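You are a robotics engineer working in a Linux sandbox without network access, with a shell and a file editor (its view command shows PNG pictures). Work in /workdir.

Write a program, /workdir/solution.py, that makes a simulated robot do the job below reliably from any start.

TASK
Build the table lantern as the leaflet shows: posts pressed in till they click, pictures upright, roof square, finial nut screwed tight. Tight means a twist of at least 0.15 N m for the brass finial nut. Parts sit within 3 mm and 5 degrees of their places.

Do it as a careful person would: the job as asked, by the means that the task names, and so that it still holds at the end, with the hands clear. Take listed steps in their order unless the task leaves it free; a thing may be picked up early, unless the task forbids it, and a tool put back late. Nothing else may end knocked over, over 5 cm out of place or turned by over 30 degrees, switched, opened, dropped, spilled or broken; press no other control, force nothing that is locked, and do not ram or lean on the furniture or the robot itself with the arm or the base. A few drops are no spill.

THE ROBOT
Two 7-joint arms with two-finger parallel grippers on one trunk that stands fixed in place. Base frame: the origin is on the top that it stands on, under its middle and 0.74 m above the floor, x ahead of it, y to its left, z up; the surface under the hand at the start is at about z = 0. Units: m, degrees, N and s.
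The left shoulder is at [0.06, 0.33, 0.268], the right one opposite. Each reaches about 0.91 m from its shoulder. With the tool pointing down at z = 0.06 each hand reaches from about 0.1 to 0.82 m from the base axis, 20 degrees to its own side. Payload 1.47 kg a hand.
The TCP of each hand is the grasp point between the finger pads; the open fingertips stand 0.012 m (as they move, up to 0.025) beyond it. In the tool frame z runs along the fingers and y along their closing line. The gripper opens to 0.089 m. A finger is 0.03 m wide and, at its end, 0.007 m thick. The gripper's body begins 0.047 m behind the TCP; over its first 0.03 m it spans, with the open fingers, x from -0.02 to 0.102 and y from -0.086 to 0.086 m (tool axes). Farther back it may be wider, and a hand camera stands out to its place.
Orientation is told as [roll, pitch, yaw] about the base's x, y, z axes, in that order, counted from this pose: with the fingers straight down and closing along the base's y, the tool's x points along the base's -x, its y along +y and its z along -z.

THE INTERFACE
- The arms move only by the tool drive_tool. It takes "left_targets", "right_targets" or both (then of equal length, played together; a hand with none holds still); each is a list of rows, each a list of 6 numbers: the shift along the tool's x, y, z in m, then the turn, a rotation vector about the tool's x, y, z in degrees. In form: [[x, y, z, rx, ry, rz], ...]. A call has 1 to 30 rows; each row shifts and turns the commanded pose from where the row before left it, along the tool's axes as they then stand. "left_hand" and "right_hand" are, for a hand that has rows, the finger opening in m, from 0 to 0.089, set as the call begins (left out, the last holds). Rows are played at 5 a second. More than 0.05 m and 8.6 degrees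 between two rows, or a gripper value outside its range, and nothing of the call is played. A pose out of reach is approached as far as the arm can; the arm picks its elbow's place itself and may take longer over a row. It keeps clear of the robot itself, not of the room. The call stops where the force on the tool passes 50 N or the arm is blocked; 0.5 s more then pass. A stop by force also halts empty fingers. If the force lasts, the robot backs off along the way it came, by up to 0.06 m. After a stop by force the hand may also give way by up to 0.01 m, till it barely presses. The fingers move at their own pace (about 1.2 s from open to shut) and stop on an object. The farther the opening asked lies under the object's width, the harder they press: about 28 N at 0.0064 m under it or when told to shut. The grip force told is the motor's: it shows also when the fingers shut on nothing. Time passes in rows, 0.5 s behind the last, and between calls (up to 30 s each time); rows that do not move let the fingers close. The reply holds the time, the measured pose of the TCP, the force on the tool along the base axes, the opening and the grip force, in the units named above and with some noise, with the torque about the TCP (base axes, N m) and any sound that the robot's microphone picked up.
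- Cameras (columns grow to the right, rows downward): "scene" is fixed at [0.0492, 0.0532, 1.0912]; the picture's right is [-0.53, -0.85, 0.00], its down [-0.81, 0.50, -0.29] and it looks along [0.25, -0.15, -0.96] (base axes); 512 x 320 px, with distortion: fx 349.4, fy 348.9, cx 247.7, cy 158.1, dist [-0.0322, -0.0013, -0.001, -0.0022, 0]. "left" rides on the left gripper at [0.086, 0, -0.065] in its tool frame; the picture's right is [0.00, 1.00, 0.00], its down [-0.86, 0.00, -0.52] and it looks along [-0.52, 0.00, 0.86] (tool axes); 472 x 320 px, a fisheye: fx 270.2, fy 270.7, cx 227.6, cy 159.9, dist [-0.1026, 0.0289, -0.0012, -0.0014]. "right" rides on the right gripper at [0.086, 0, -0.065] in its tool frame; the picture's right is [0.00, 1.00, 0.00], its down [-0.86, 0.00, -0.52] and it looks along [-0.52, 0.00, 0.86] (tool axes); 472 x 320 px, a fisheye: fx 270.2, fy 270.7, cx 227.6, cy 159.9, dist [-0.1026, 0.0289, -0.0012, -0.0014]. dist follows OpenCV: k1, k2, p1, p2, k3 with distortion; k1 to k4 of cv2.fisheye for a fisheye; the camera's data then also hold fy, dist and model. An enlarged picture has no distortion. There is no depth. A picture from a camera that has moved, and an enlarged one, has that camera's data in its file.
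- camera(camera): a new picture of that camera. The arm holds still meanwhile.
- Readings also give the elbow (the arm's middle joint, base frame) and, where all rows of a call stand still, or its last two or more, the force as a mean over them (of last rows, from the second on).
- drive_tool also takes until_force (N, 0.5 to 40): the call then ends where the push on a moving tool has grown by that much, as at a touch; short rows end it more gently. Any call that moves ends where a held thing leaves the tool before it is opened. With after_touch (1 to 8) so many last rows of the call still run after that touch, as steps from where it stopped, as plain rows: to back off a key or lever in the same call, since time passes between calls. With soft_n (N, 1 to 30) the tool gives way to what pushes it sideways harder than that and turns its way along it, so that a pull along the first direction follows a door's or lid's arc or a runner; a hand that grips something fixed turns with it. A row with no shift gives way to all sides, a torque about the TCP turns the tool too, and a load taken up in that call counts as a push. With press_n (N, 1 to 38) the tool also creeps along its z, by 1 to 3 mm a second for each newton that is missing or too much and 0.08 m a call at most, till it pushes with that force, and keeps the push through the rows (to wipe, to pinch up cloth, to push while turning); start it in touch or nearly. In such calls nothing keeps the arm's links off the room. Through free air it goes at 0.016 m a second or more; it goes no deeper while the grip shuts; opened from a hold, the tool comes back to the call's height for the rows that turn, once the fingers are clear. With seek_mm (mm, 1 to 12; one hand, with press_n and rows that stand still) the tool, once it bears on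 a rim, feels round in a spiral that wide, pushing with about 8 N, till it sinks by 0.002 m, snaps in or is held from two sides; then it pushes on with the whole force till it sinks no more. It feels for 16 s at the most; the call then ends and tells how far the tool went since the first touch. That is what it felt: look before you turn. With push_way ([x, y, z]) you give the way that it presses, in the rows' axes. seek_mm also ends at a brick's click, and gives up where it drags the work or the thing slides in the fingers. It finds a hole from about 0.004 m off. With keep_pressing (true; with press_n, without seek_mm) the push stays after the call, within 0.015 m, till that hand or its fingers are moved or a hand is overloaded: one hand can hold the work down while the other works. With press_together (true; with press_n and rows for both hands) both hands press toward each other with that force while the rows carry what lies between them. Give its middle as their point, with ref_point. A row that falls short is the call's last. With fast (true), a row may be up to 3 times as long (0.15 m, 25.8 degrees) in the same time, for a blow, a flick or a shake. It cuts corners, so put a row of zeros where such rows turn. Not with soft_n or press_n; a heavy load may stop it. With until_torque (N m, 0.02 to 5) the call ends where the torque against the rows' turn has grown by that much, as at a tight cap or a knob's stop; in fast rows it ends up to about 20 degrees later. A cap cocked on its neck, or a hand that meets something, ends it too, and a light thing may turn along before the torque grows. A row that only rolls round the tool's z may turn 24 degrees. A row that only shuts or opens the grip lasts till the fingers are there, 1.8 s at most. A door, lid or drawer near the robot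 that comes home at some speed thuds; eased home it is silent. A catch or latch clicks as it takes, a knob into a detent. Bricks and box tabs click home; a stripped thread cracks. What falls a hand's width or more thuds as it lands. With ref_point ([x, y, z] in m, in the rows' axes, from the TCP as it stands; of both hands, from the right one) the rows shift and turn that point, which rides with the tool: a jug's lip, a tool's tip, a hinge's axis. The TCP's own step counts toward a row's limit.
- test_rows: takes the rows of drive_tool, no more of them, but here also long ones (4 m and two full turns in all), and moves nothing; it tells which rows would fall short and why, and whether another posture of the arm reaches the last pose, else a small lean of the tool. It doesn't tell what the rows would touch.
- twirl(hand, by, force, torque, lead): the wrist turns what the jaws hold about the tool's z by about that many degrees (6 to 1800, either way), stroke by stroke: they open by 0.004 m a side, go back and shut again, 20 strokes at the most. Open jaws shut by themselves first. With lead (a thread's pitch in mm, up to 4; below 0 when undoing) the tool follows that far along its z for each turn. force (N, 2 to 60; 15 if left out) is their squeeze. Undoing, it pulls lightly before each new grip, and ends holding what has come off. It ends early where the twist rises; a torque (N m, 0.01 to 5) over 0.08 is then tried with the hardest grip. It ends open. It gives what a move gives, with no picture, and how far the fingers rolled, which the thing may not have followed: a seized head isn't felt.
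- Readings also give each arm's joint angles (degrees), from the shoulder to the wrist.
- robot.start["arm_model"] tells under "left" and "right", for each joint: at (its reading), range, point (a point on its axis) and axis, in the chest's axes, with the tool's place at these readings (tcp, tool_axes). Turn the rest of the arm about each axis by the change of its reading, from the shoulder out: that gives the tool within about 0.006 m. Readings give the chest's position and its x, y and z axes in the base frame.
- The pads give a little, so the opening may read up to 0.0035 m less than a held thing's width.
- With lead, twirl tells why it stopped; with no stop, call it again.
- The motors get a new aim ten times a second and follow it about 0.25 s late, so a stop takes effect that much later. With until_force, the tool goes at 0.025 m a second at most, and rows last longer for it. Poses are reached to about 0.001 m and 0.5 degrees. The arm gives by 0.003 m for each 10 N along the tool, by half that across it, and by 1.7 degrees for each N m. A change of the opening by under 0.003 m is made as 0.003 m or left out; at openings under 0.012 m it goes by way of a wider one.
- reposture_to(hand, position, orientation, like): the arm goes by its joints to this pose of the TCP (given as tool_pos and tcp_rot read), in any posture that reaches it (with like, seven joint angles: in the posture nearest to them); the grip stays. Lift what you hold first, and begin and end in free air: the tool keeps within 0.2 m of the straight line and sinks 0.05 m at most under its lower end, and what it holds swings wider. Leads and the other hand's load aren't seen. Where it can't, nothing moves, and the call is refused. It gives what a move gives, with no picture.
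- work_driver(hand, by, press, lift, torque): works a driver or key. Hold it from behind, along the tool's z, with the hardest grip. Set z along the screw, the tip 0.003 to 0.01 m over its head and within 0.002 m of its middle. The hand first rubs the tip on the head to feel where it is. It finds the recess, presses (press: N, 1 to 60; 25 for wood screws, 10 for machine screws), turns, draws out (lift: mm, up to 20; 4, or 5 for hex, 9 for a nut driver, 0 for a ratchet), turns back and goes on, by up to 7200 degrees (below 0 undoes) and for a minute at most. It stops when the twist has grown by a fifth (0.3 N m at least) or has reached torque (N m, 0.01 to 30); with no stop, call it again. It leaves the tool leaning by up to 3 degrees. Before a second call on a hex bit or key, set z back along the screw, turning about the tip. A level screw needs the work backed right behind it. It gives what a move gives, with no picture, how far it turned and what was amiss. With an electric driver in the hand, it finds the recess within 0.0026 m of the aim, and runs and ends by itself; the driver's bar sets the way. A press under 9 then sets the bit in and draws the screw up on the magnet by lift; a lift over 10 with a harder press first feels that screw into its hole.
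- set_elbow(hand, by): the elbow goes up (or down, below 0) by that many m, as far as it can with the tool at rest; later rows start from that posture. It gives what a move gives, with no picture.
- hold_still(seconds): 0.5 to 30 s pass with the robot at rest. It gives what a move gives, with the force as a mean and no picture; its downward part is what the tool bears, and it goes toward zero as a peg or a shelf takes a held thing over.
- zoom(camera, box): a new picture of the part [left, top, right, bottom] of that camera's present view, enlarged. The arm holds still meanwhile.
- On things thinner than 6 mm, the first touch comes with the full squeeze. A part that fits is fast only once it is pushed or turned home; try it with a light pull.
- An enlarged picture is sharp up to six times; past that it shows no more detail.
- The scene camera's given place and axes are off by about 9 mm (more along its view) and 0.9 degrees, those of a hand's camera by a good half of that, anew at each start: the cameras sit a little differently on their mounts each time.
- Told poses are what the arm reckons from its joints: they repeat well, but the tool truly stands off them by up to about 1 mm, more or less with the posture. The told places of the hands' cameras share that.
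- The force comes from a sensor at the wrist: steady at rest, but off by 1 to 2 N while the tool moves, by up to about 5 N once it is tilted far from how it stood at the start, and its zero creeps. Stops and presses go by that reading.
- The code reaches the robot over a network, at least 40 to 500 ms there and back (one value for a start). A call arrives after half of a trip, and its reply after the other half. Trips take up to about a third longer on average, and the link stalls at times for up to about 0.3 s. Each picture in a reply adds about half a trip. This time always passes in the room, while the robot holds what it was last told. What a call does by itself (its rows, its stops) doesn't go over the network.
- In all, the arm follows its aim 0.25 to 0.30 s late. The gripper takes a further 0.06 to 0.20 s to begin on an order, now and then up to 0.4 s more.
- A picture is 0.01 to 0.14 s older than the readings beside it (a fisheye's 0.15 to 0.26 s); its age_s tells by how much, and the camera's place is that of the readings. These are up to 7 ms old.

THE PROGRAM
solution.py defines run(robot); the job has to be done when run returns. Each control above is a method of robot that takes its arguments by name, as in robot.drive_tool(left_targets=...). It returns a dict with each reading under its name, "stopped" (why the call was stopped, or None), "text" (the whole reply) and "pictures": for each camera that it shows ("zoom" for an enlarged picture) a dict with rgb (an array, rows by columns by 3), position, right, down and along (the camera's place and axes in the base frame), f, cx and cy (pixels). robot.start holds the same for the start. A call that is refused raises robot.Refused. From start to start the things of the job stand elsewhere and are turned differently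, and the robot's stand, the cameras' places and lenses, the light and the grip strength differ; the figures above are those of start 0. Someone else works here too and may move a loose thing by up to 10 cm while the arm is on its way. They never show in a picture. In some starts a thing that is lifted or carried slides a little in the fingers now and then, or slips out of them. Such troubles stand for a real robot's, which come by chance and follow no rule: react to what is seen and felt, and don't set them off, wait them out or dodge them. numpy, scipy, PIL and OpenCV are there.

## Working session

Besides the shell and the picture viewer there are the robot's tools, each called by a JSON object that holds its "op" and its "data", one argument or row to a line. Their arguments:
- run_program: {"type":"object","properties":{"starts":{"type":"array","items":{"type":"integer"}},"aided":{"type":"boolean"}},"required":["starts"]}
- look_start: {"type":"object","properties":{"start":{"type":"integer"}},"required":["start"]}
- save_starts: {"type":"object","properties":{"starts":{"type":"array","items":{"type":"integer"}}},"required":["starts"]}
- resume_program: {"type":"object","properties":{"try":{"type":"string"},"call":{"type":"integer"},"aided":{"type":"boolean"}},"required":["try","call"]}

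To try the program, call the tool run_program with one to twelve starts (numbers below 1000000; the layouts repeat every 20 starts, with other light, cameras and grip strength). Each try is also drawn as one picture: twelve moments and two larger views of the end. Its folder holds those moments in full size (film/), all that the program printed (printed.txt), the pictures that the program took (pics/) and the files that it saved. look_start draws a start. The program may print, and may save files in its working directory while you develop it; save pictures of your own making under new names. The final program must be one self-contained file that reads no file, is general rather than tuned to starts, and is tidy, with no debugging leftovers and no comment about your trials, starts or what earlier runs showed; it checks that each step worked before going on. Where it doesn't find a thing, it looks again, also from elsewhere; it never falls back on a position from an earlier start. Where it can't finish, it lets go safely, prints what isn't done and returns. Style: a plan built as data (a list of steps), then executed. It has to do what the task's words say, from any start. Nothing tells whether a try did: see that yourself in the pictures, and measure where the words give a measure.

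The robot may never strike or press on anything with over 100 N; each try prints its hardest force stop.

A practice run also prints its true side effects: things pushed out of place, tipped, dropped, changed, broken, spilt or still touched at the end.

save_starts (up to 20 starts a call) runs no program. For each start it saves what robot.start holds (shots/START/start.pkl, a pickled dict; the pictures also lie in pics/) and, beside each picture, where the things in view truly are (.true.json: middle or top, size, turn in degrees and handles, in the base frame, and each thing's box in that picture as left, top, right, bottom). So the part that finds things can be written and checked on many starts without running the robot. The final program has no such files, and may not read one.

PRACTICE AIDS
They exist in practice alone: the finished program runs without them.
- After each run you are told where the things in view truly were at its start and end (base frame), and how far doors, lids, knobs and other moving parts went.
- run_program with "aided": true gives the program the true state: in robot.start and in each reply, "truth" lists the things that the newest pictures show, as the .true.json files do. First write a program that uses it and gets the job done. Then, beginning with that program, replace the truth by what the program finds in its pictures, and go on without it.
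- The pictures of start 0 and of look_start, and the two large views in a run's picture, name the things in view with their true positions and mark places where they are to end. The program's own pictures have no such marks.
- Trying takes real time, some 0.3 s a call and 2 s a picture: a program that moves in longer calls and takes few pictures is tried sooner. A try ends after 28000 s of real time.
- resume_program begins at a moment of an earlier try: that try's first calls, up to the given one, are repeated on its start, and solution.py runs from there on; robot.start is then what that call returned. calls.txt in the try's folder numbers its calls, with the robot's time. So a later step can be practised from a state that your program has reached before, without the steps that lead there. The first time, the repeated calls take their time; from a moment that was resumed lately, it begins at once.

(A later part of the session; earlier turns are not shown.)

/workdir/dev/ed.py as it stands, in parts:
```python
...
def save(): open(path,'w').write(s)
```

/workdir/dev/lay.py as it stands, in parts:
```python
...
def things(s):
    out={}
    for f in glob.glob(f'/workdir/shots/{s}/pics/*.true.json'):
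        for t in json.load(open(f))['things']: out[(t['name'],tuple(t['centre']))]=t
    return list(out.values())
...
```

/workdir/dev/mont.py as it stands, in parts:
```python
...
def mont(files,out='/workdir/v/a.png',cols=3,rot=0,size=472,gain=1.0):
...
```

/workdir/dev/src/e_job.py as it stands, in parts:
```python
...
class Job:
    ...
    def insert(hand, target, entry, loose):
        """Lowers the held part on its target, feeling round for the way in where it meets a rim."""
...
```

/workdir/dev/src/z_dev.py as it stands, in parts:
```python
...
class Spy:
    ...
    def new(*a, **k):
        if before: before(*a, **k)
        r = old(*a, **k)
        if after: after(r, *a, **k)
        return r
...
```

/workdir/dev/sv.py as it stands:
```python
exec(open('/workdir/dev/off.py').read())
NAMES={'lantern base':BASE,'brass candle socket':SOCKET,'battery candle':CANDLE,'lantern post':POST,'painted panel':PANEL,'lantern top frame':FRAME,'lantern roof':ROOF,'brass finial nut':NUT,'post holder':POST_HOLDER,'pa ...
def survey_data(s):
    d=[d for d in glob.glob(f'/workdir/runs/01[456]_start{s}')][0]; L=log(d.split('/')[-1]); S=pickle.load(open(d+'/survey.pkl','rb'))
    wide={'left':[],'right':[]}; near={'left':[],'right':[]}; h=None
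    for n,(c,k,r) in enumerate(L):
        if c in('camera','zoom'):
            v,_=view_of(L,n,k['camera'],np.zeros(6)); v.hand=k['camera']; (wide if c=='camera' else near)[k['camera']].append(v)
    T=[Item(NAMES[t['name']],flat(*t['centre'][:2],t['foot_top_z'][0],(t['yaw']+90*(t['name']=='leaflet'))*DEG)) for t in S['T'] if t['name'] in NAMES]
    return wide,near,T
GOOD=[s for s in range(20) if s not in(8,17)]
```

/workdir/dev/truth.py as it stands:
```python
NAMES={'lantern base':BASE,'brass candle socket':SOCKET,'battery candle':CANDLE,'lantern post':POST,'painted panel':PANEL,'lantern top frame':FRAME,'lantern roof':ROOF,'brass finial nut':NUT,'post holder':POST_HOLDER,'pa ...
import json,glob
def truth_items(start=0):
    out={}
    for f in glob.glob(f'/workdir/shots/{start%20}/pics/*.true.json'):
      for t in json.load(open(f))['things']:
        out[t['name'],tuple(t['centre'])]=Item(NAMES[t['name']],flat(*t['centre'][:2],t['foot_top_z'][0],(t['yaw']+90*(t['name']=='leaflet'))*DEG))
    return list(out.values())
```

```bash
cd /workdir && cat dev/src/b_vision.py
```

```text
# ---------------------------------------------------------------- pictures and edge fitting

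Fit = namedtuple("Fit", "pose score count")
X, Y, Z, ROLL, PITCH, YAW = range(6)    # the freedoms of a pose


class View:
    """A picture with its camera, whose `told` pose is corrected by `mount`."""

    def __init__(self, picture, told, mount, in_front=()):
        self.told = told
        self.focal = np.array([picture["f"], picture.get("fy", picture["f"])])
        self.centre = np.array([picture["cx"], picture["cy"]])
        self.fisheye = picture["dist"] if picture.get("model") == "fisheye" else None
        self.rgb = np.asarray(picture["rgb"])
        self.size = np.array(self.rgb.shape[1::-1])
        self.tone = 16 * np.sqrt(self.rgb.astype(np.float32) + 8)
        self.smooth = cv2.GaussianBlur(self.tone, (0, 0), 1.0)
        self.in_front, self.maps = list(in_front), {}
        self.set_mount(mount)

    def set_mount(self, mount):
        self.pose = self.told @ pose_of(mount[:3], mount[3:])
        self.eye = self.pose[:3, 3]

    def project(self, points):
        local = (points - self.eye) @ self.pose[:3, :3]
        if self.fisheye is None:
            scale = 1 / np.maximum(local[..., 2], 1e-6)
        else:
            radius = np.hypot(local[..., 0], local[..., 1]) + 1e-12
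            angle = np.minimum(np.arctan2(radius, local[..., 2]), 1.4)
            scale = angle * np.polyval([*self.fisheye[::-1], 1], angle ** 2) / radius
        return local[..., :2] * scale[..., None] * self.focal + self.centre

    def pixel_size(self, point):
        return np.linalg.norm(point - self.eye) / self.focal[0]

    def shows(self, points, items=()):
        """Which of the points are in the picture and behind none of the items."""
        pixels = self.project(points)
        seen = np.all((pixels > 4) & (pixels < self.size - 5), axis=1)
        for shape, pose in [*items, *self.in_front]:
            back = inverse(pose)
            seen[seen] = ~shape.hides(carry(back, points[seen]), carry(back, self.eye))
        return seen

    def visible_edges(self, item, others):
        """The item's edge samples that show, in its own frame."""
        edges = item.shape.samples(carry(inverse(item.pose), self.eye))
        return edges[self.shows(carry(item.pose, edges[:, :3]), [item, *others])]

    def project_edges(self, edges, pose):
        """Pixels of the edge samples, and the edges' normals in the picture."""
        pixels = self.project(carry(pose, edges[:, :3]))
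        along = self.project(carry(pose, edges[:, :3] + 0.1 * MM * edges[:, 3:])) - pixels
        along /= np.linalg.norm(along, axis=1, keepdims=True) + 1e-12
        return pixels, along[:, ::-1] * [-1, 1]

    def edge_offsets(self, pixels, normals, spread):
        """How far along each normal the likeliest edge lies, and how strong it is."""
        steps = np.arange(-2 * spread - 2, 2 * spread + 2.1, 0.5)
        across = pixels[:, None] + normals[:, None] * steps[None, :, None]
        profile = sum(sample(self.smooth, across + k * (normals[:, ::-1] * [1, -1])[:, None]) for k in (-2, 0, 2))
        slope = np.linalg.norm(profile[:, 2:] - profile[:, :-2], axis=2) / 3
        before, here, after, steps = slope[:, :-2], slope[:, 1:-1], slope[:, 2:], steps[2:-2]
        merit = ((here >= before) & (here > after)) * here ** 0.7 * np.exp(-0.5 * (steps / spread) ** 2)
        best = np.arange(len(pixels)), merit.argmax(axis=1)
        bend = np.minimum(before[best] - 2 * here[best] + after[best], -1e-6)
        offset = steps[best[1]] + np.clip(0.25 * (before[best] - after[best]) / bend, -0.5, 0.5)
        return offset, here[best] * (merit[best] > 0)

    def edge_maps(self, blur):
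        """Edge strength across each of eight directions."""
        if blur in self.maps:
            return self.maps[blur]
        image = cv2.GaussianBlur(self.tone, (0, 0), max(1.0, blur / 2))
        dx, dy = (cv2.Sobel(image, cv2.CV_32F, *order) / 8 for order in ((1, 0), (0, 1)))
        maps = []
        for a in np.arange(8) * np.pi / 8:
            across = np.linalg.norm(dx * np.cos(a) + dy * np.sin(a), axis=2)
            along = np.linalg.norm(dy * np.cos(a) - dx * np.sin(a), axis=2)
            strength = np.maximum(across - 0.5 * along, 0)
            maps.append(cv2.GaussianBlur(255 * strength / (strength + 5), (0, 0), blur / 2))
        return self.maps.setdefault(blur, np.round(maps).astype(np.uint8))


def sample(image, pixels):
    pixels = pixels.astype(np.float32)
    return cv2.remap(image, pixels[..., 0], pixels[..., 1], cv2.INTER_LINEAR, borderMode=cv2.BORDER_REPLICATE)


def nudged(pose, change, frame):
    """The pose shifted along and turned about the axes of a frame."""
    return frame @ pose_of(change[:3], change[3:]) @ inverse(frame) @ pose


def grid_search(views, item, spans, others, frame, budget=3000, finest=0.5 * MM):
    """The pose, within the span of each freedom, at which the item's edges meet most edges.

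    Returns it with the mean strength of these edges and the step of the grid.
    """
    offset = inverse(frame) @ item.pose
    levers = [1, 1, 1, *(np.linalg.norm(np.cross(axis, carry(offset, item.shape.points)), axis=1).max() for axis in np.eye(3))]
    travel = np.array([spans[k] * levers[k] for k in spans])
    pixel = min(view.pixel_size(frame[:3, 3]) for view in views)
    step = max(finest, pixel, (np.prod(2 * travel) / budget) ** (1 / len(spans)))
    axes = [np.linspace(-spans[k], spans[k], 2 * int(np.ceil(t / step)) + 1) for k, t in zip(spans, travel)]
    changes = np.zeros((np.prod([len(axis) for axis in axes]), 6))
    changes[:, list(spans)] = list(itertools.product(*axes))
    turns, shifts = frame[:3, :3] @ Rotation.from_rotvec(changes[:, 3:]).as_matrix(), carry(frame, changes[:, :3])
    total, count = np.zeros(len(changes)), 1
    for view in views:
        edges = view.visible_edges(item, others)
        if len(edges) == 0:
            continue
        normals = view.project_edges(edges, item.pose)[1]
        way = np.round(np.arctan2(normals[:, 1], normals[:, 0]) * 8 / np.pi).astype(int) % 8
        maps = view.edge_maps(max(1, round(0.7 * step / view.pixel_size(frame[:3, 3]))))
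        points, count = carry(offset, edges[:, :3]), count + len(edges)
        for first in range(0, len(changes), 50):
            some = slice(first, first + 50)
            pixels = view.project(points @ turns[some].transpose(0, 2, 1) + shifts[some, None])
            pixels = np.clip(pixels + 0.5, 0, view.size - 1).astype(int)
            total[some] += maps[way, pixels[..., 1], pixels[..., 0]].sum(axis=1)
    return nudged(item.pose, changes[total.argmax()], frame), total.max() / count, step


def edge_weights(offsets, strengths, spread):
    return np.clip(strengths / 8 - 0.2, 0, 1) / (1 + (2 * offsets / spread) ** 2) ** 2


def fit(views, item, spans, others=(), frame=None):
    """Fits an item to the pictures. `spans` tells, for each freedom that it has, how far it may be off.

    The freedoms are those of `frame`, or else the item's own. The score is the share of its visible edges
    that the pictures bear out.
    """
    frame, free = item.pose if frame is None else frame, list(spans)
    pose, _, step = grid_search(views, item, spans, others, frame)
    prior = np.diag([1 / spans[k] ** 2 for k in free])
    moved = np.zeros(len(free))
    for turn, slack in enumerate(np.geomspace(step, 0.3 * MM, 7)):
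        if turn % 3 == 0:
            shown = [(view, view.visible_edges(Item(item.shape, pose), others)) for view in views]
            shown = [(view, edges) for view, edges in shown if len(edges)]
        normal, pull, borne = prior.copy(), -prior @ moved, []
        for view, edges in shown:
            spread = max(1.5, slack / view.pixel_size(frame[:3, 3]))
            pixels, normals = view.project_edges(edges, pose)
            offsets, strengths = view.edge_offsets(pixels, normals, spread)
            slopes = np.column_stack([
                ((view.project(carry(nudged(pose, np.eye(6)[k] * 1e-5, frame), edges[:, :3])) - pixels)
                 * normals).sum(axis=1) / 1e-5 for k in free])
            weighted = slopes.T * edge_weights(offsets, strengths, spread)
            normal, pull = normal + weighted @ slopes, pull + weighted @ offsets
            borne += list((np.abs(offsets) < spread) & (strengths > 2.5))
        change = np.zeros(6)
        change[free] = np.linalg.solve(normal, pull)
        moved += change[free]
        pose = nudged(pose, change, frame)
    return Fit(pose, float(np.mean(borne)) if borne else 0.0, len(borne))


def calibrate(views, sightings):
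    """The camera's mount and the base's pose that agree best with all the views of the base.

    `sightings` holds the base's pose as fitted to each view alone. The arm is allowed a small error of
    its own in each view. Returns the mount, the pose and the share of the edges that were borne out.
    """
    yaw = yaw_of(sightings[0])
    start = np.array([0, 0, 0, 0, 0, 0, *sightings[0][:2, 3], yaw, *np.zeros(3 * len(views))])
    prior = np.diag(1 / np.array([4 * MM] * 3 + [0.4 * DEG] * 3 + [1] * 3 + [0.1 * MM] * 3 * len(views)) ** 2)
    x = start.copy()

    def pose_in(k, x):
        views[k].set_mount(x[:6])
        return shifted(flat(x[6], x[7], 0, x[8]), x[9 + 3 * k:12 + 3 * k])

    for turn in range(5):
        normal, pull, borne = prior.copy(), prior @ (start - x), []
        for k, view in enumerate(views):
            seen = pose_in(k, x) if turn else sightings[k] @ flat(yaw=round((yaw - yaw_of(sightings[k])) / QUARTER) * QUARTER)
            edges = view.visible_edges(Item(BASE, seen), ())
            pixels, normals = view.project_edges(edges, seen)
            offsets, strengths = view.edge_offsets(pixels, normals, 2.0)
            targets = pixels + normals * offsets[:, None]

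            def misses(x):
                points = carry(pose_in(k, x), edges[:, :3])
                return ((targets - view.project(points)) * normals).sum(axis=1)

            slopes = np.column_stack([(misses(x - 1e-6 * unit) - misses(x)) / 1e-6 for unit in np.eye(len(x))])
            weighted = slopes.T * edge_weights(offsets, strengths, 2.0)
            normal, pull = normal + weighted @ slopes, pull + weighted @ misses(x)
            borne += list((np.abs(offsets) < 1.5) & (strengths > 2.5))
        x += np.linalg.solve(normal, pull)
    return x[:6], flat(x[6], x[7], 0, x[8]), float(np.mean(borne))
```

```bash
cd /workdir && cat dev/slides.py | head -30; python3 dev/slides.py '02[02]_*' | tail -40; ls runs | tail -30; cat dev/ed.py; cat dev/t20.py
```

```text
"""true slide of each part between grasp and in-hand look"""
exec(open('/workdir/dev/off.py').read())
import re; exec(open('/workdir/dev/truth.py').read())
TN={v:k for k,v in NAMES.items()}
for pat in sys.argv[1:]:
  for d in sorted(glob.glob(f'/workdir/runs/{pat}'),key=lambda f:(f.split('/')[-1][:3],int(f.split('start')[1]))):
    run=d.split('/')[-1]; L=log(run); t=open(d+'/dev.txt').read(); out=[]
    for blk in t.split('STEP ')[1:]:
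        name=blk.split('\n')[0]; step=next(s for s in PLAN if s.name==name); lines=blk.split('\n')
        k=next((i for i,l in enumerate(lines) if 'in hand moved' in l),None)
        if 'left the tool' in blk: out.append(name[:3]+':OUT')
        if k is None: continue
        n=int(lines[k-1].split()[1]); h=L[n][1]['camera']; view,hand=view_of(L,n,h,np.zeros(6))
        c=[x for x in L[n][2].get('truth',[]) if x['name']==TN[step.kind.shape] and np.hypot(*(x['centre'][:2]-hand.pose[:2,3]))<.03]
        if not c: out.append(name[:3]+':?'); continue
        c=max(c,key=lambda x:x['centre'][2])
        dz=(hand.pose[2,3]-step.kind.grip-(c['centre'][2]-c['size'][2]/2))*1e3
        out.append(f"{name[:3]}:{dz:.0f}"+(f"/t{c['tilt']}" if c['tilt']>1 else ''))
    print(run,' '.join(out))
020_start0 soc:0 can:-1 pos:-1 pos:1 pos:0 pos:2 pan:-1 pan:-1 pan:4 pan:-1 top:-0 roo:2 fin:OUT
020_start2 
020_start3 soc:-0 can:0 pos:-0 pos:0 pos:13 pos:-0
020_start4 soc:3 can:-0 pos:-1 pos:0 pos:0 pos:1 pan:0 pan:0 pan:0 pan:0 top:1 roo:-1 fin:-0
020_start6 soc:0 can:1 pos:-0 pos:0 pos:-0 pos:-0 pan:1 pan:-1 pan:-0 pan:-0 top:0 roo:-1 fin:1
020_start7 
020_start8 soc:-1 can:-0 pos:-0 pos:-0 pos:0 pos:-0 pan:-0 pan:1 pan:0 pan:0 top:4/t15 roo:0 fin:1
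020_start17 soc:0 can:-1 pos:-0 pos:-0 pos:-0 pos:1 pan:0 pan:1 pan:-0 pan:-1 top:4/t15 roo:-0/t22
022_start20 soc:-0 can:0 pos:0 pos:2 pos:-0 pos:-1 pan:-0 pan:-0 pan:0 pan:0 top:0 roo:1 fin:3/t15
022_start22 soc:2/t15 can:1 pos:-0 pos:-2 pos:-1 pos:0 pan:-1 pan:0 pan:-0 pan:0 top:5 roo:OUT roo:3 fin:4
022_start23 
022_start27 soc:2/t25 can:1 pos:-1 pos:-0 pos:0 pos:0 pan:0 pan:0 pan:0 pan:-1 top:1 roo:0 fin:-0
022_start29 
022_start30 soc:-0 can:2/t15 pos:-0 pos:-0 pos:2 pos:0 pan:-0 pan:-0 pan:-0 pan:6 top:1 roo:0 fin:-1
022_start31 soc:0 can:0 pos:-0 pos:2 pos:2 pos:0 pan:1 pan:0 pan:3 pan:1 top:3/t15 roo:0 fin:1
022_start32 
022_start33 
022_start35 
022_start36 
022_start37 soc:-1 can:0 pos:-1 pos:-0 pos:0 pos:-0 pan:0 pan:0 pan:7 pan:-1 top:2/t15 roo:-0 fin:-0
020_start4
020_start6
020_start7
020_start8
021_start0
021_start1
021_start14
021_start19
021_start4
021_start6
022_start20
022_start22
022_start23
022_start27
022_start29
022_start30
022_start31
022_start32
022_start33
022_start35
022_start36
022_start37
023_start21
023_start23
023_start29
023_start32
023_start33
023_start35
023_start36
023_start38
def edit(p):
    global s,path
    path='/workdir/'+p; s=open(path).read()
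def rep(a,b,n=1):
    global s
    assert s.count(a)==n,(a,s.count(a))
    s=s.replace(a,b)
def between(a,b,new):
    global s
    i=s.index(a); j=s.index(b,i); s=s[:i]+new+s[j:]
def save(): open(path,'w').write(s)
"""offline: which grasp would be chosen first in every layout"""
exec(open('/workdir/dev/sv.py').read()); from lay import things; import time
for s in range(20):
    st=pickle.load(open(f'/workdir/shots/{s}/start.pkl','rb')); job=Job(Fake(st))
    T=[Item(NAMES[t['name']],flat(*t['centre'][:2],t['foot_top_z'][0],(t['yaw']+90*(t['name']=='leaflet'))*DEG)) for t in things(s) if t['name'] in NAMES]
    job.base=next(i.pose for i in T if i.shape is BASE); job.lots={'all':[i for i in T if i.shape is not BASE]}; job.missing=set()
    for h in job.hands: h.aim=h.pose=h.from_polar([.33,h.side*50*DEG,.38,150*DEG,0,0,0])
    out=[]; t0=time.time()
    for step in PLAN:
        G=sorted((g for i in job.loose() if i.shape is step.kind.shape for g in job.grasps(step,i)),key=lambda g:g.cost)
        if G:
            g=G[0]; out.append(f"{step.name[:3]}{g.hand.name[0]}{round(g.lean/DEG) or ''}:{g.cost*1e3:.0f}"); job.lots['all']=[i for i in job.lots['all'] if i is not g.item]
        job.built.append(Item(step.kind.shape,step.seat))
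    print(s,' '.join(out),round(time.time()-t0))
```

View /workdir/start0/pics/000_scene.png

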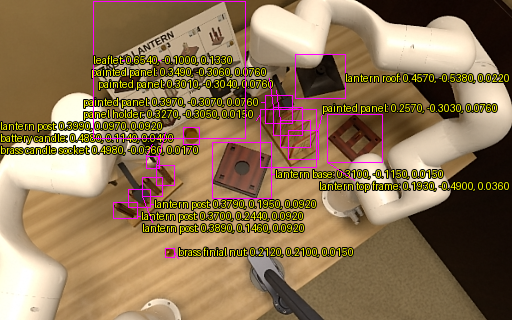

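```bash
cd /workdir && grep -n "left the tool\|STEP\|slipped\|thud\|locate\|chose" runs/022_start22/dev.txt | cut -c1-330 | tail -22; grep -n "left the tool" runs/02[023]_*/dev.txt | cut -c1-120; cat dev/lay.py; python3 - <<'E'
import sys; sys.path.insert(0,'/workdir/dev')
from lay import things
import numpy as np
P={}
for s in range(20):
    for t in things(s): P.setdefault(t['name'],[]).append(t['centre'][:2])
for k,v in P.items():
    v=np.array(v); print(k,len(v),v.min(0),v.max(0))
E
```

```text
145:STEP post 3
146:    chose left [447.4 215.5 142.0 | [0. 0.] yaw 119.3] lean 0 polar [  0.4  135.72] room 12.8 cost 25.0
166:STEP post 4
167:    chose left [422.7 258.5 142.0 | [0. 0.] yaw -150.7] lean 0 polar [  0.37 220.41] room 96.3 cost 23.1
188:STEP panel 1
191:    chose right [364.7 -265.0 133.0 | [ 1.2 -0. ] yaw -95.6] lean 0 polar [  0.31 107.6 ] room 9.9 cost 26.7
214:STEP panel 2
215:    chose right [318.5 -260.5 132.9 | [ 1.3 -0. ] yaw -95.6] lean 0 polar [  0.27 110.61] room 9.7 cost 27.0
237:STEP panel 3
238:    chose right [229.6 -251.8 132.9 | [-2.3  0. ] yaw -95.6] lean 0 polar [  0.19 120.3 ] room 8.2 cost 26.3
260:STEP panel 4
261:    chose right [271.0 -255.9 133.0 | [ 0.4 -0. ] yaw -95.6] lean 0 polar [  0.22 114.91] room 28.0 cost 20.9
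283:STEP top frame
284:    chose right [249.2 -447.4 47.0 | [0. 0.] yaw 159.3] lean 0 polar [  0.22 168.9 ] room 91.1 cost 21.0
305:STEP roof
306:    chose right [564.6 -432.6 54.0 | [0. 0.] yaw -125.7] lean 0 polar [  0.51 114.24] room 1233.4 cost 26.6
313:  #273 677s drive r23  p=[564.0,-433.4,293.5] r=[0.2,0.0,-126.1] F=[-0.5,0.0,1.1] T=[0.03,-0.05,-0.02] o=0.0 g=14.0 J=[-11,7,-1,98,0,75,-66] heard: thud / stopped in row 8 (right hand): the held thing left the tool; the commanded pose is now the measured one
335:    chose right [565.6 -432.4 54.0 | [0. 0.] yaw 145.0] lean 0 polar [  0.52 203.55] room 1245.0 cost 33.0
342:  #311 768s drive r28  p=[544.3,-334.4,328.2] r=[0.0,0.2,151.6] F=[-0.1,0.0,0.2] T=[0.01,0.0,-0.01] o=0.0 g=22.5 J=[-38,1,38,100,-1,80,28] heard: thud / stopped in row 12 (right hand): the held thing left the tool; the commanded pose is now the measured one
366:    chose right [566.6 -418.6 54.0 | [0. 0.] yaw 56.0] lean 0 polar [  0.51 294.05] room 1229.7 cost 36.1
387:STEP finial nut
390:    chose left [426.6 380.6 28.0 | [0. 0.] yaw 165.0] lean 0 polar [  0.37 157.15] room 39.3 cost 31.0
runs/020_start0/dev.txt:327:  #257 525s drive r23  p=[245.1,159.5,300.6] r=[-0.1,0.4,-80.6] F=[-0.7,0.2,-0.4] T=[-0.04,-
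runs/022_start22/dev.txt:313:  #273 677s drive r23  p=[564.0,-433.4,293.5] r=[0.2,0.0,-126.1] F=[-0.5,0.0,1.1] T=[0.03,-
runs/022_start22/dev.txt:342:  #311 768s drive r28  p=[544.3,-334.4,328.2] r=[0.0,0.2,151.6] F=[-0.1,0.0,0.2] T=[0.01,0.
runs/023_start29/dev.txt:58:  #59 130s drive l4  p=[394.3,245.2,70.1] r=[-0.2,0.2,75.0] F=[0.3,0.0,0.1] T=[0.0,0.05,0.0]
import json,glob,numpy as np
def things(s):
    out={}
    for f in glob.glob(f'/workdir/shots/{s}/pics/*.true.json'):
        for t in json.load(open(f))['things']: out[(t['name'],tuple(t['centre']))]=t
    return list(out.values())
if __name__=='__main__':
  for s in range(20):
    T=things(s); L=np.array([.06,.33]); R=np.array([.06,-.33])
    def d(n,S): 
        v=[np.hypot(*(np.array(t['centre'][:2])-S)) for t in T if t['name']==n]
        return f"{min(v):.2f}-{max(v):.2f}" if len(v)>1 else f"{v[0]:.2f}" if v else '  - '
    b=[t for t in T if t['name']=='lantern base']
    print(s,'base',b[0]['centre'][:2] if b else None,'L',d('lantern base',L),'R',d('lantern base',R),'| post L',d('lantern post',L),'R',d('lantern post',R),'| pan R',d('painted panel',R),'| fr',d('lantern top frame',R),'roof',d('lantern roof',R),'| so',d('brass candle socket',L),d('brass candle socket',R),'ca',d('battery candle',L),d('battery candle',R),'nut',d('brass finial nut',L),d('brass finial nut',R))
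lantern base 20 [ 0.19  -0.244] [ 0.452 -0.005]
painted panel 80 [ 0.188 -0.411] [ 0.498 -0.16 ]
brass candle socket 20 [ 0.102 -0.222] [0.516 0.298]
battery candle 20 [ 0.176 -0.207] [0.522 0.338]
lantern top frame 20 [ 0.073 -0.564] [ 0.338 -0.386]
lantern roof 20 [ 0.389 -0.632] [ 0.653 -0.381]
lantern post 80 [ 0.281 -0.072] [0.497 0.284]
brass finial nut 20 [ 0.123 -0.174] [0.487 0.378]
panel holder 12 [ 0.278 -0.396] [ 0.429 -0.183]
leaflet 12 [ 0.598 -0.205] [0.654 0.   ]
post holder 16 [0.323 0.002] [0.483 0.19 ]
```

```bash
cd /workdir && python3 - <<'E'
import sys; sys.path.insert(0,'/workdir/dev')
from lay import things
for s in range(20):
    T=things(s)
    print(s,[(t['name'][-5:],t['centre'][:2],t['yaw']) for t in T if t['name'] in('leaflet','lantern roof')])
E
cat dev/mont.py | head -20; grep -n "N\b.*stop\|force on the tool passed\|blocked" runs/023_start3[35]/dev.txt | cut -c1-300 | head -12
```

```text
0 [(' roof', [0.457, -0.538], -109.0), ('aflet', [0.654, -0.1], -90.0)]
1 [(' roof', [0.545, -0.512], 51.0)]
2 [(' roof', [0.565, -0.435], -126.0), ('aflet', [0.654, -0.05], -90.0)]
3 [(' roof', [0.603, -0.381], 5.0), ('aflet', [0.654, 0.0], -90.0)]
4 [(' roof', [0.586, -0.539], 150.0), ('aflet', [0.651, -0.205], -90.0)]
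5 [(' roof', [0.437, -0.54], 134.0)]
6 [(' roof', [0.546, -0.442], -108.0), ('aflet', [0.623, -0.06], -93.0)]
7 [(' roof', [0.42, -0.506], 34.0), ('aflet', [0.653, -0.089], -89.0)]
8 [(' roof', [0.445, -0.587], -135.0)]
9 [(' roof', [0.56, -0.549], 162.0), ('aflet', [0.654, -0.1], -90.0)]
10 [(' roof', [0.456, -0.562], 116.0)]
11 [(' roof', [0.653, -0.41], -107.0)]
12 [(' roof', [0.389, -0.627], -142.0), ('aflet', [0.617, -0.205], -88.0)]
13 [(' roof', [0.528, -0.526], 114.0)]
14 [(' roof', [0.584, -0.395], 124.0), ('aflet', [0.654, 0.0], -90.0)]
15 [(' roof', [0.447, -0.622], 135.0)]
16 [(' roof', [0.535, -0.475], -104.0)]
17 [(' roof', [0.432, -0.632], 143.0), ('aflet', [0.631, -0.184], -89.0)]
18 [(' roof', [0.526, -0.555], -82.0), ('aflet', [0.598, -0.145], -92.0)]
19 [(' roof', [0.519, -0.391], 95.0), ('aflet', [0.614, -0.04], -85.0)]
import sys
from PIL import Image, ImageDraw
def mont(files,out='/workdir/v/a.png',cols=3,rot=0,size=472,gain=1.0):
    import numpy as np
    rows=(len(files)+cols-1)//cols
    W=Image.new('RGB',(size*cols,size*rows))
    for i,f in enumerate(files):
        im=Image.open(f).convert('RGB') if isinstance(f,str) else Image.fromarray(f)
        if rot: im=im.rotate(rot)
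        if gain!=1: im=Image.fromarray((255*(np.asarray(im)/255.)**(1/gain)).astype('uint8'))
        s=size/max(im.size)
        if s!=1: im=im.resize((int(im.size[0]*s),int(im.size[1]*s)),Image.LANCZOS)
        if isinstance(f,str): ImageDraw.Draw(im).text((2,2),f.split('/')[-1],fill=(0,255,255))
        W.paste(im,(size*(i%cols),size*(i//cols)))
    W.save(out)
if __name__=='__main__':
    import argparse
    a=argparse.ArgumentParser(); a.add_argument('d'); a.add_argument('n',nargs='+'); a.add_argument('-o',default='a'); a.add_argument('-c',type=int,default=3); a.add_argument('-r',type=int,default=0); a.add_argument('-s',type=int,default=472); a.add_argument('-g',type=float,default=1)
    a=a.parse_args()
    mont([f'{a.d}/{n}'+('' if "." in n else '.png') for n in a.n],f'/workdir/v/{a.o}.png',a.c,a.r,a.s,a.g)
runs/023_start33/dev.txt:251:  #304 726s drive l21 left_hand=0.089 p=[634.2,569.9,310.1] r=[0.3,0.0,159.3] F=[-5.1,0.0,0.5] T=[-0.07,-0.49,-0.21] o=88.9 g=0.0 J=[-26,33,5,58,-2,89,-42] left hand out of reach,approached as far as the arm can: row 17 (row 17: the arm is stretched; short by 0.017 m and
runs/023_start33/dev.txt:256:  #310 727s drive l6 left_hand=0.089 p=[637.6,574.9,308.8] r=[-0.3,1.2,156.7] F=[-0.8,0.1,-0.6] T=[-0.01,-0.07,-0.01] o=88.9 g=0.0 J=[-26,33,5,59,-2,87,-45] left hand out of reach,approached as far as the arm can: row 2 (row 2: the arm is stretched; short by 0.026 m and 
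runs/023_start33/dev.txt:261:  #316 728s drive l6 left_hand=0.089 p=[639.3,579.4,308.4] r=[-0.7,1.3,154.5] F=[-0.4,1.0,-0.6] T=[-0.14,-0.05,0.01] o=88.9 g=0.0 J=[-27,33,5,58,-2,87,-48] left hand out of reach,approached as far as the arm can: row 2 (row 2: the arm is stretched; short by 0.025 m and 4
runs/023_start33/dev.txt:275:  #328 759s drive r3 until_force=6 p=[324.9,-96.3,54.7] r=[0.1,-17.7,94.7] F=[-1.1,0.0,1.1] T=[0.08,-0.16,-0.09] o=60.1 g=0.1 J=[-6,-6,46,157,50,25,80] stops so far: 3,the hardest at 54 N / stopped in row 3 (right hand): FORCE
runs/023_start33/dev.txt:313:  #375 878s drive r3 until_force=6 p=[324.5,-97.7,54.8] r=[0.1,-18.2,95.0] F=[-0.9,-0.8,1.3] T=[0.04,-0.15,-0.05] o=60.1 g=0.2 J=[-19,-8,59,157,54,27,76] stops so far: 3,the hardest at 54 N / stopped in row 3 (right hand): FORCE
runs/023_start35/dev.txt:262:  #293 733s drive r15 right_hand=0.089 p=[696.4,-321.2,315.5] r=[2.6,1.9,-148.5] F=[0.0,-1.5,-0.8] T=[0.18,0.06,-0.02] o=88.9 g=0.0 J=[-15,36,29,57,-18,88,-22] stops so far: 1,the hardest at 63 N / stopped in row 11 (right hand): the force on the tool passed its limit at
runs/023_start35/dev.txt:263:  #296 735s drive r18 right_hand=0.089 p=[692.1,-320.9,333.7] r=[4.5,6.7,-174.8] F=[-0.1,-2.1,-1.1] T=[0.25,0.04,0.0] o=88.9 g=0.1 J=[-13,29,24,64,-16,82,4] stops so far: 2,the hardest at 63 N / stopped in row 7 (right hand): the force on the tool passed its limit at 53 
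runs/023_start35/dev.txt:274:  #314 819s drive r8 right_hand=0.089 p=[712.2,-286.0,329.4] r=[4.3,0.6,-100.6] F=[-33.1,-5.1,1.6] T=[0.3,-2.22,-0.62] o=79.3 g=0.0 J=[-10,42,32,46,-22,93,-68] right hand out of reach,approached as far as the arm can: row 4 (row 4: the arm is stretched; short by 0.006 m 
runs/023_start35/dev.txt:279:  #320 821s drive r6 right_hand=0.089 p=[717.8,-287.0,347.2] r=[7.9,1.7,-103.9] F=[-3.3,-3.5,3.3] T=[0.36,-0.21,0.02] o=76.7 g=0.9 J=[-11,39,32,48,-21,89,-64] right hand out of reach,approached as far as the arm can: row 2 (row 2: the arm is stretched; short by 0.006 m a
runs/023_start35/dev.txt:460:  #579 1729s drive r15 right_hand=0.089 p=[697.6,-310.4,315.6] r=[1.5,1.0,-144.6] F=[-7.4,1.6,-1.5] T=[-0.03,-0.77,0.65] o=88.4 g=0.0 J=[-18,41,41,52,-26,93,-23] stops so far: 5,the hardest at 72 N / stopped in row 13 (right hand): the force on the tool passed its limit 
runs/023_start35/dev.txt:461:  #582 1732s drive r16 right_hand=0.089 p=[690.8,-296.3,315.2] r=[5.2,2.4,-155.4] F=[-1.6,1.1,-3.9] T=[-0.08,-0.16,-0.04] o=88.4 g=0.1 J=[-18,35,38,62,-25,86,-9] stops so far: 6,the hardest at 72 N / stopped in row 5 (right hand): the force on the tool passed its limit a
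```

```bash
cd /workdir && python3 - <<'E'
import sys; sys.path.insert(0,'/workdir/dev')
from mont import mont
import glob
mont([glob.glob(f'/workdir/shots/{s}/pics/*scene.png')[0] for s in (11,15,3,13,8,18)],cols=3,size=480,gain=1.3)
from PIL import Image
im=Image.open('/workdir/v/a.png'); W=Image.new('RGB',(1440,600)); W.paste(im.crop((0,0,1440,300)),(0,0)); W.paste(im.crop((0,480,1440,780)),(0,300)); W.save('/workdir/v/a.png')
E
grep -h "find LEAF" runs/02[23]_*/dev.txt | awk '{print $4,$5,$6,$(NF-2)}' | sort -k2 | uniq | awk 'NR%3==0' | head -30
```

```text
1.66 [594.5 -156.1 -3.2]
1.72 [594.9 -158.1 -3.3]
1.63 [600.0 -133.7 -1.5]
1.63 [600.5 -134.2 -1.6]
1.76 [600.6 -136.1 -1.5]
1.77 [617.0 -117.6 5.1]
1.72 [617.6 -125.6 5.2]
1.73 [617.8 -121.6 5.2]
1.64 [619.2 -203.9 2.1]
1.61 [619.8 -201.9 2.3]
1.53 [633.3 -186.0 1.4]
1.71 [639.4 -198.2 -2.5]
1.73 [648.3 -134.2 -0.8]
1.70 [649.0 -132.0 -0.7]
1.70 [649.1 -138.1 -0.7]
1.76 [649.8 -126.1 -0.6]
1.74 [654.3 -156.1 -0.7]
1.72 [654.9 -166.2 -0.8]
1.68 [655.7 -98.0 0.3]
1.70 [656.2 -98.0 0.3]
1.65 [656.6 -100.0 0.4]
1.73 [656.8 -40.0 0.3]
1.66 [657.9 4.0 -0.3]
```

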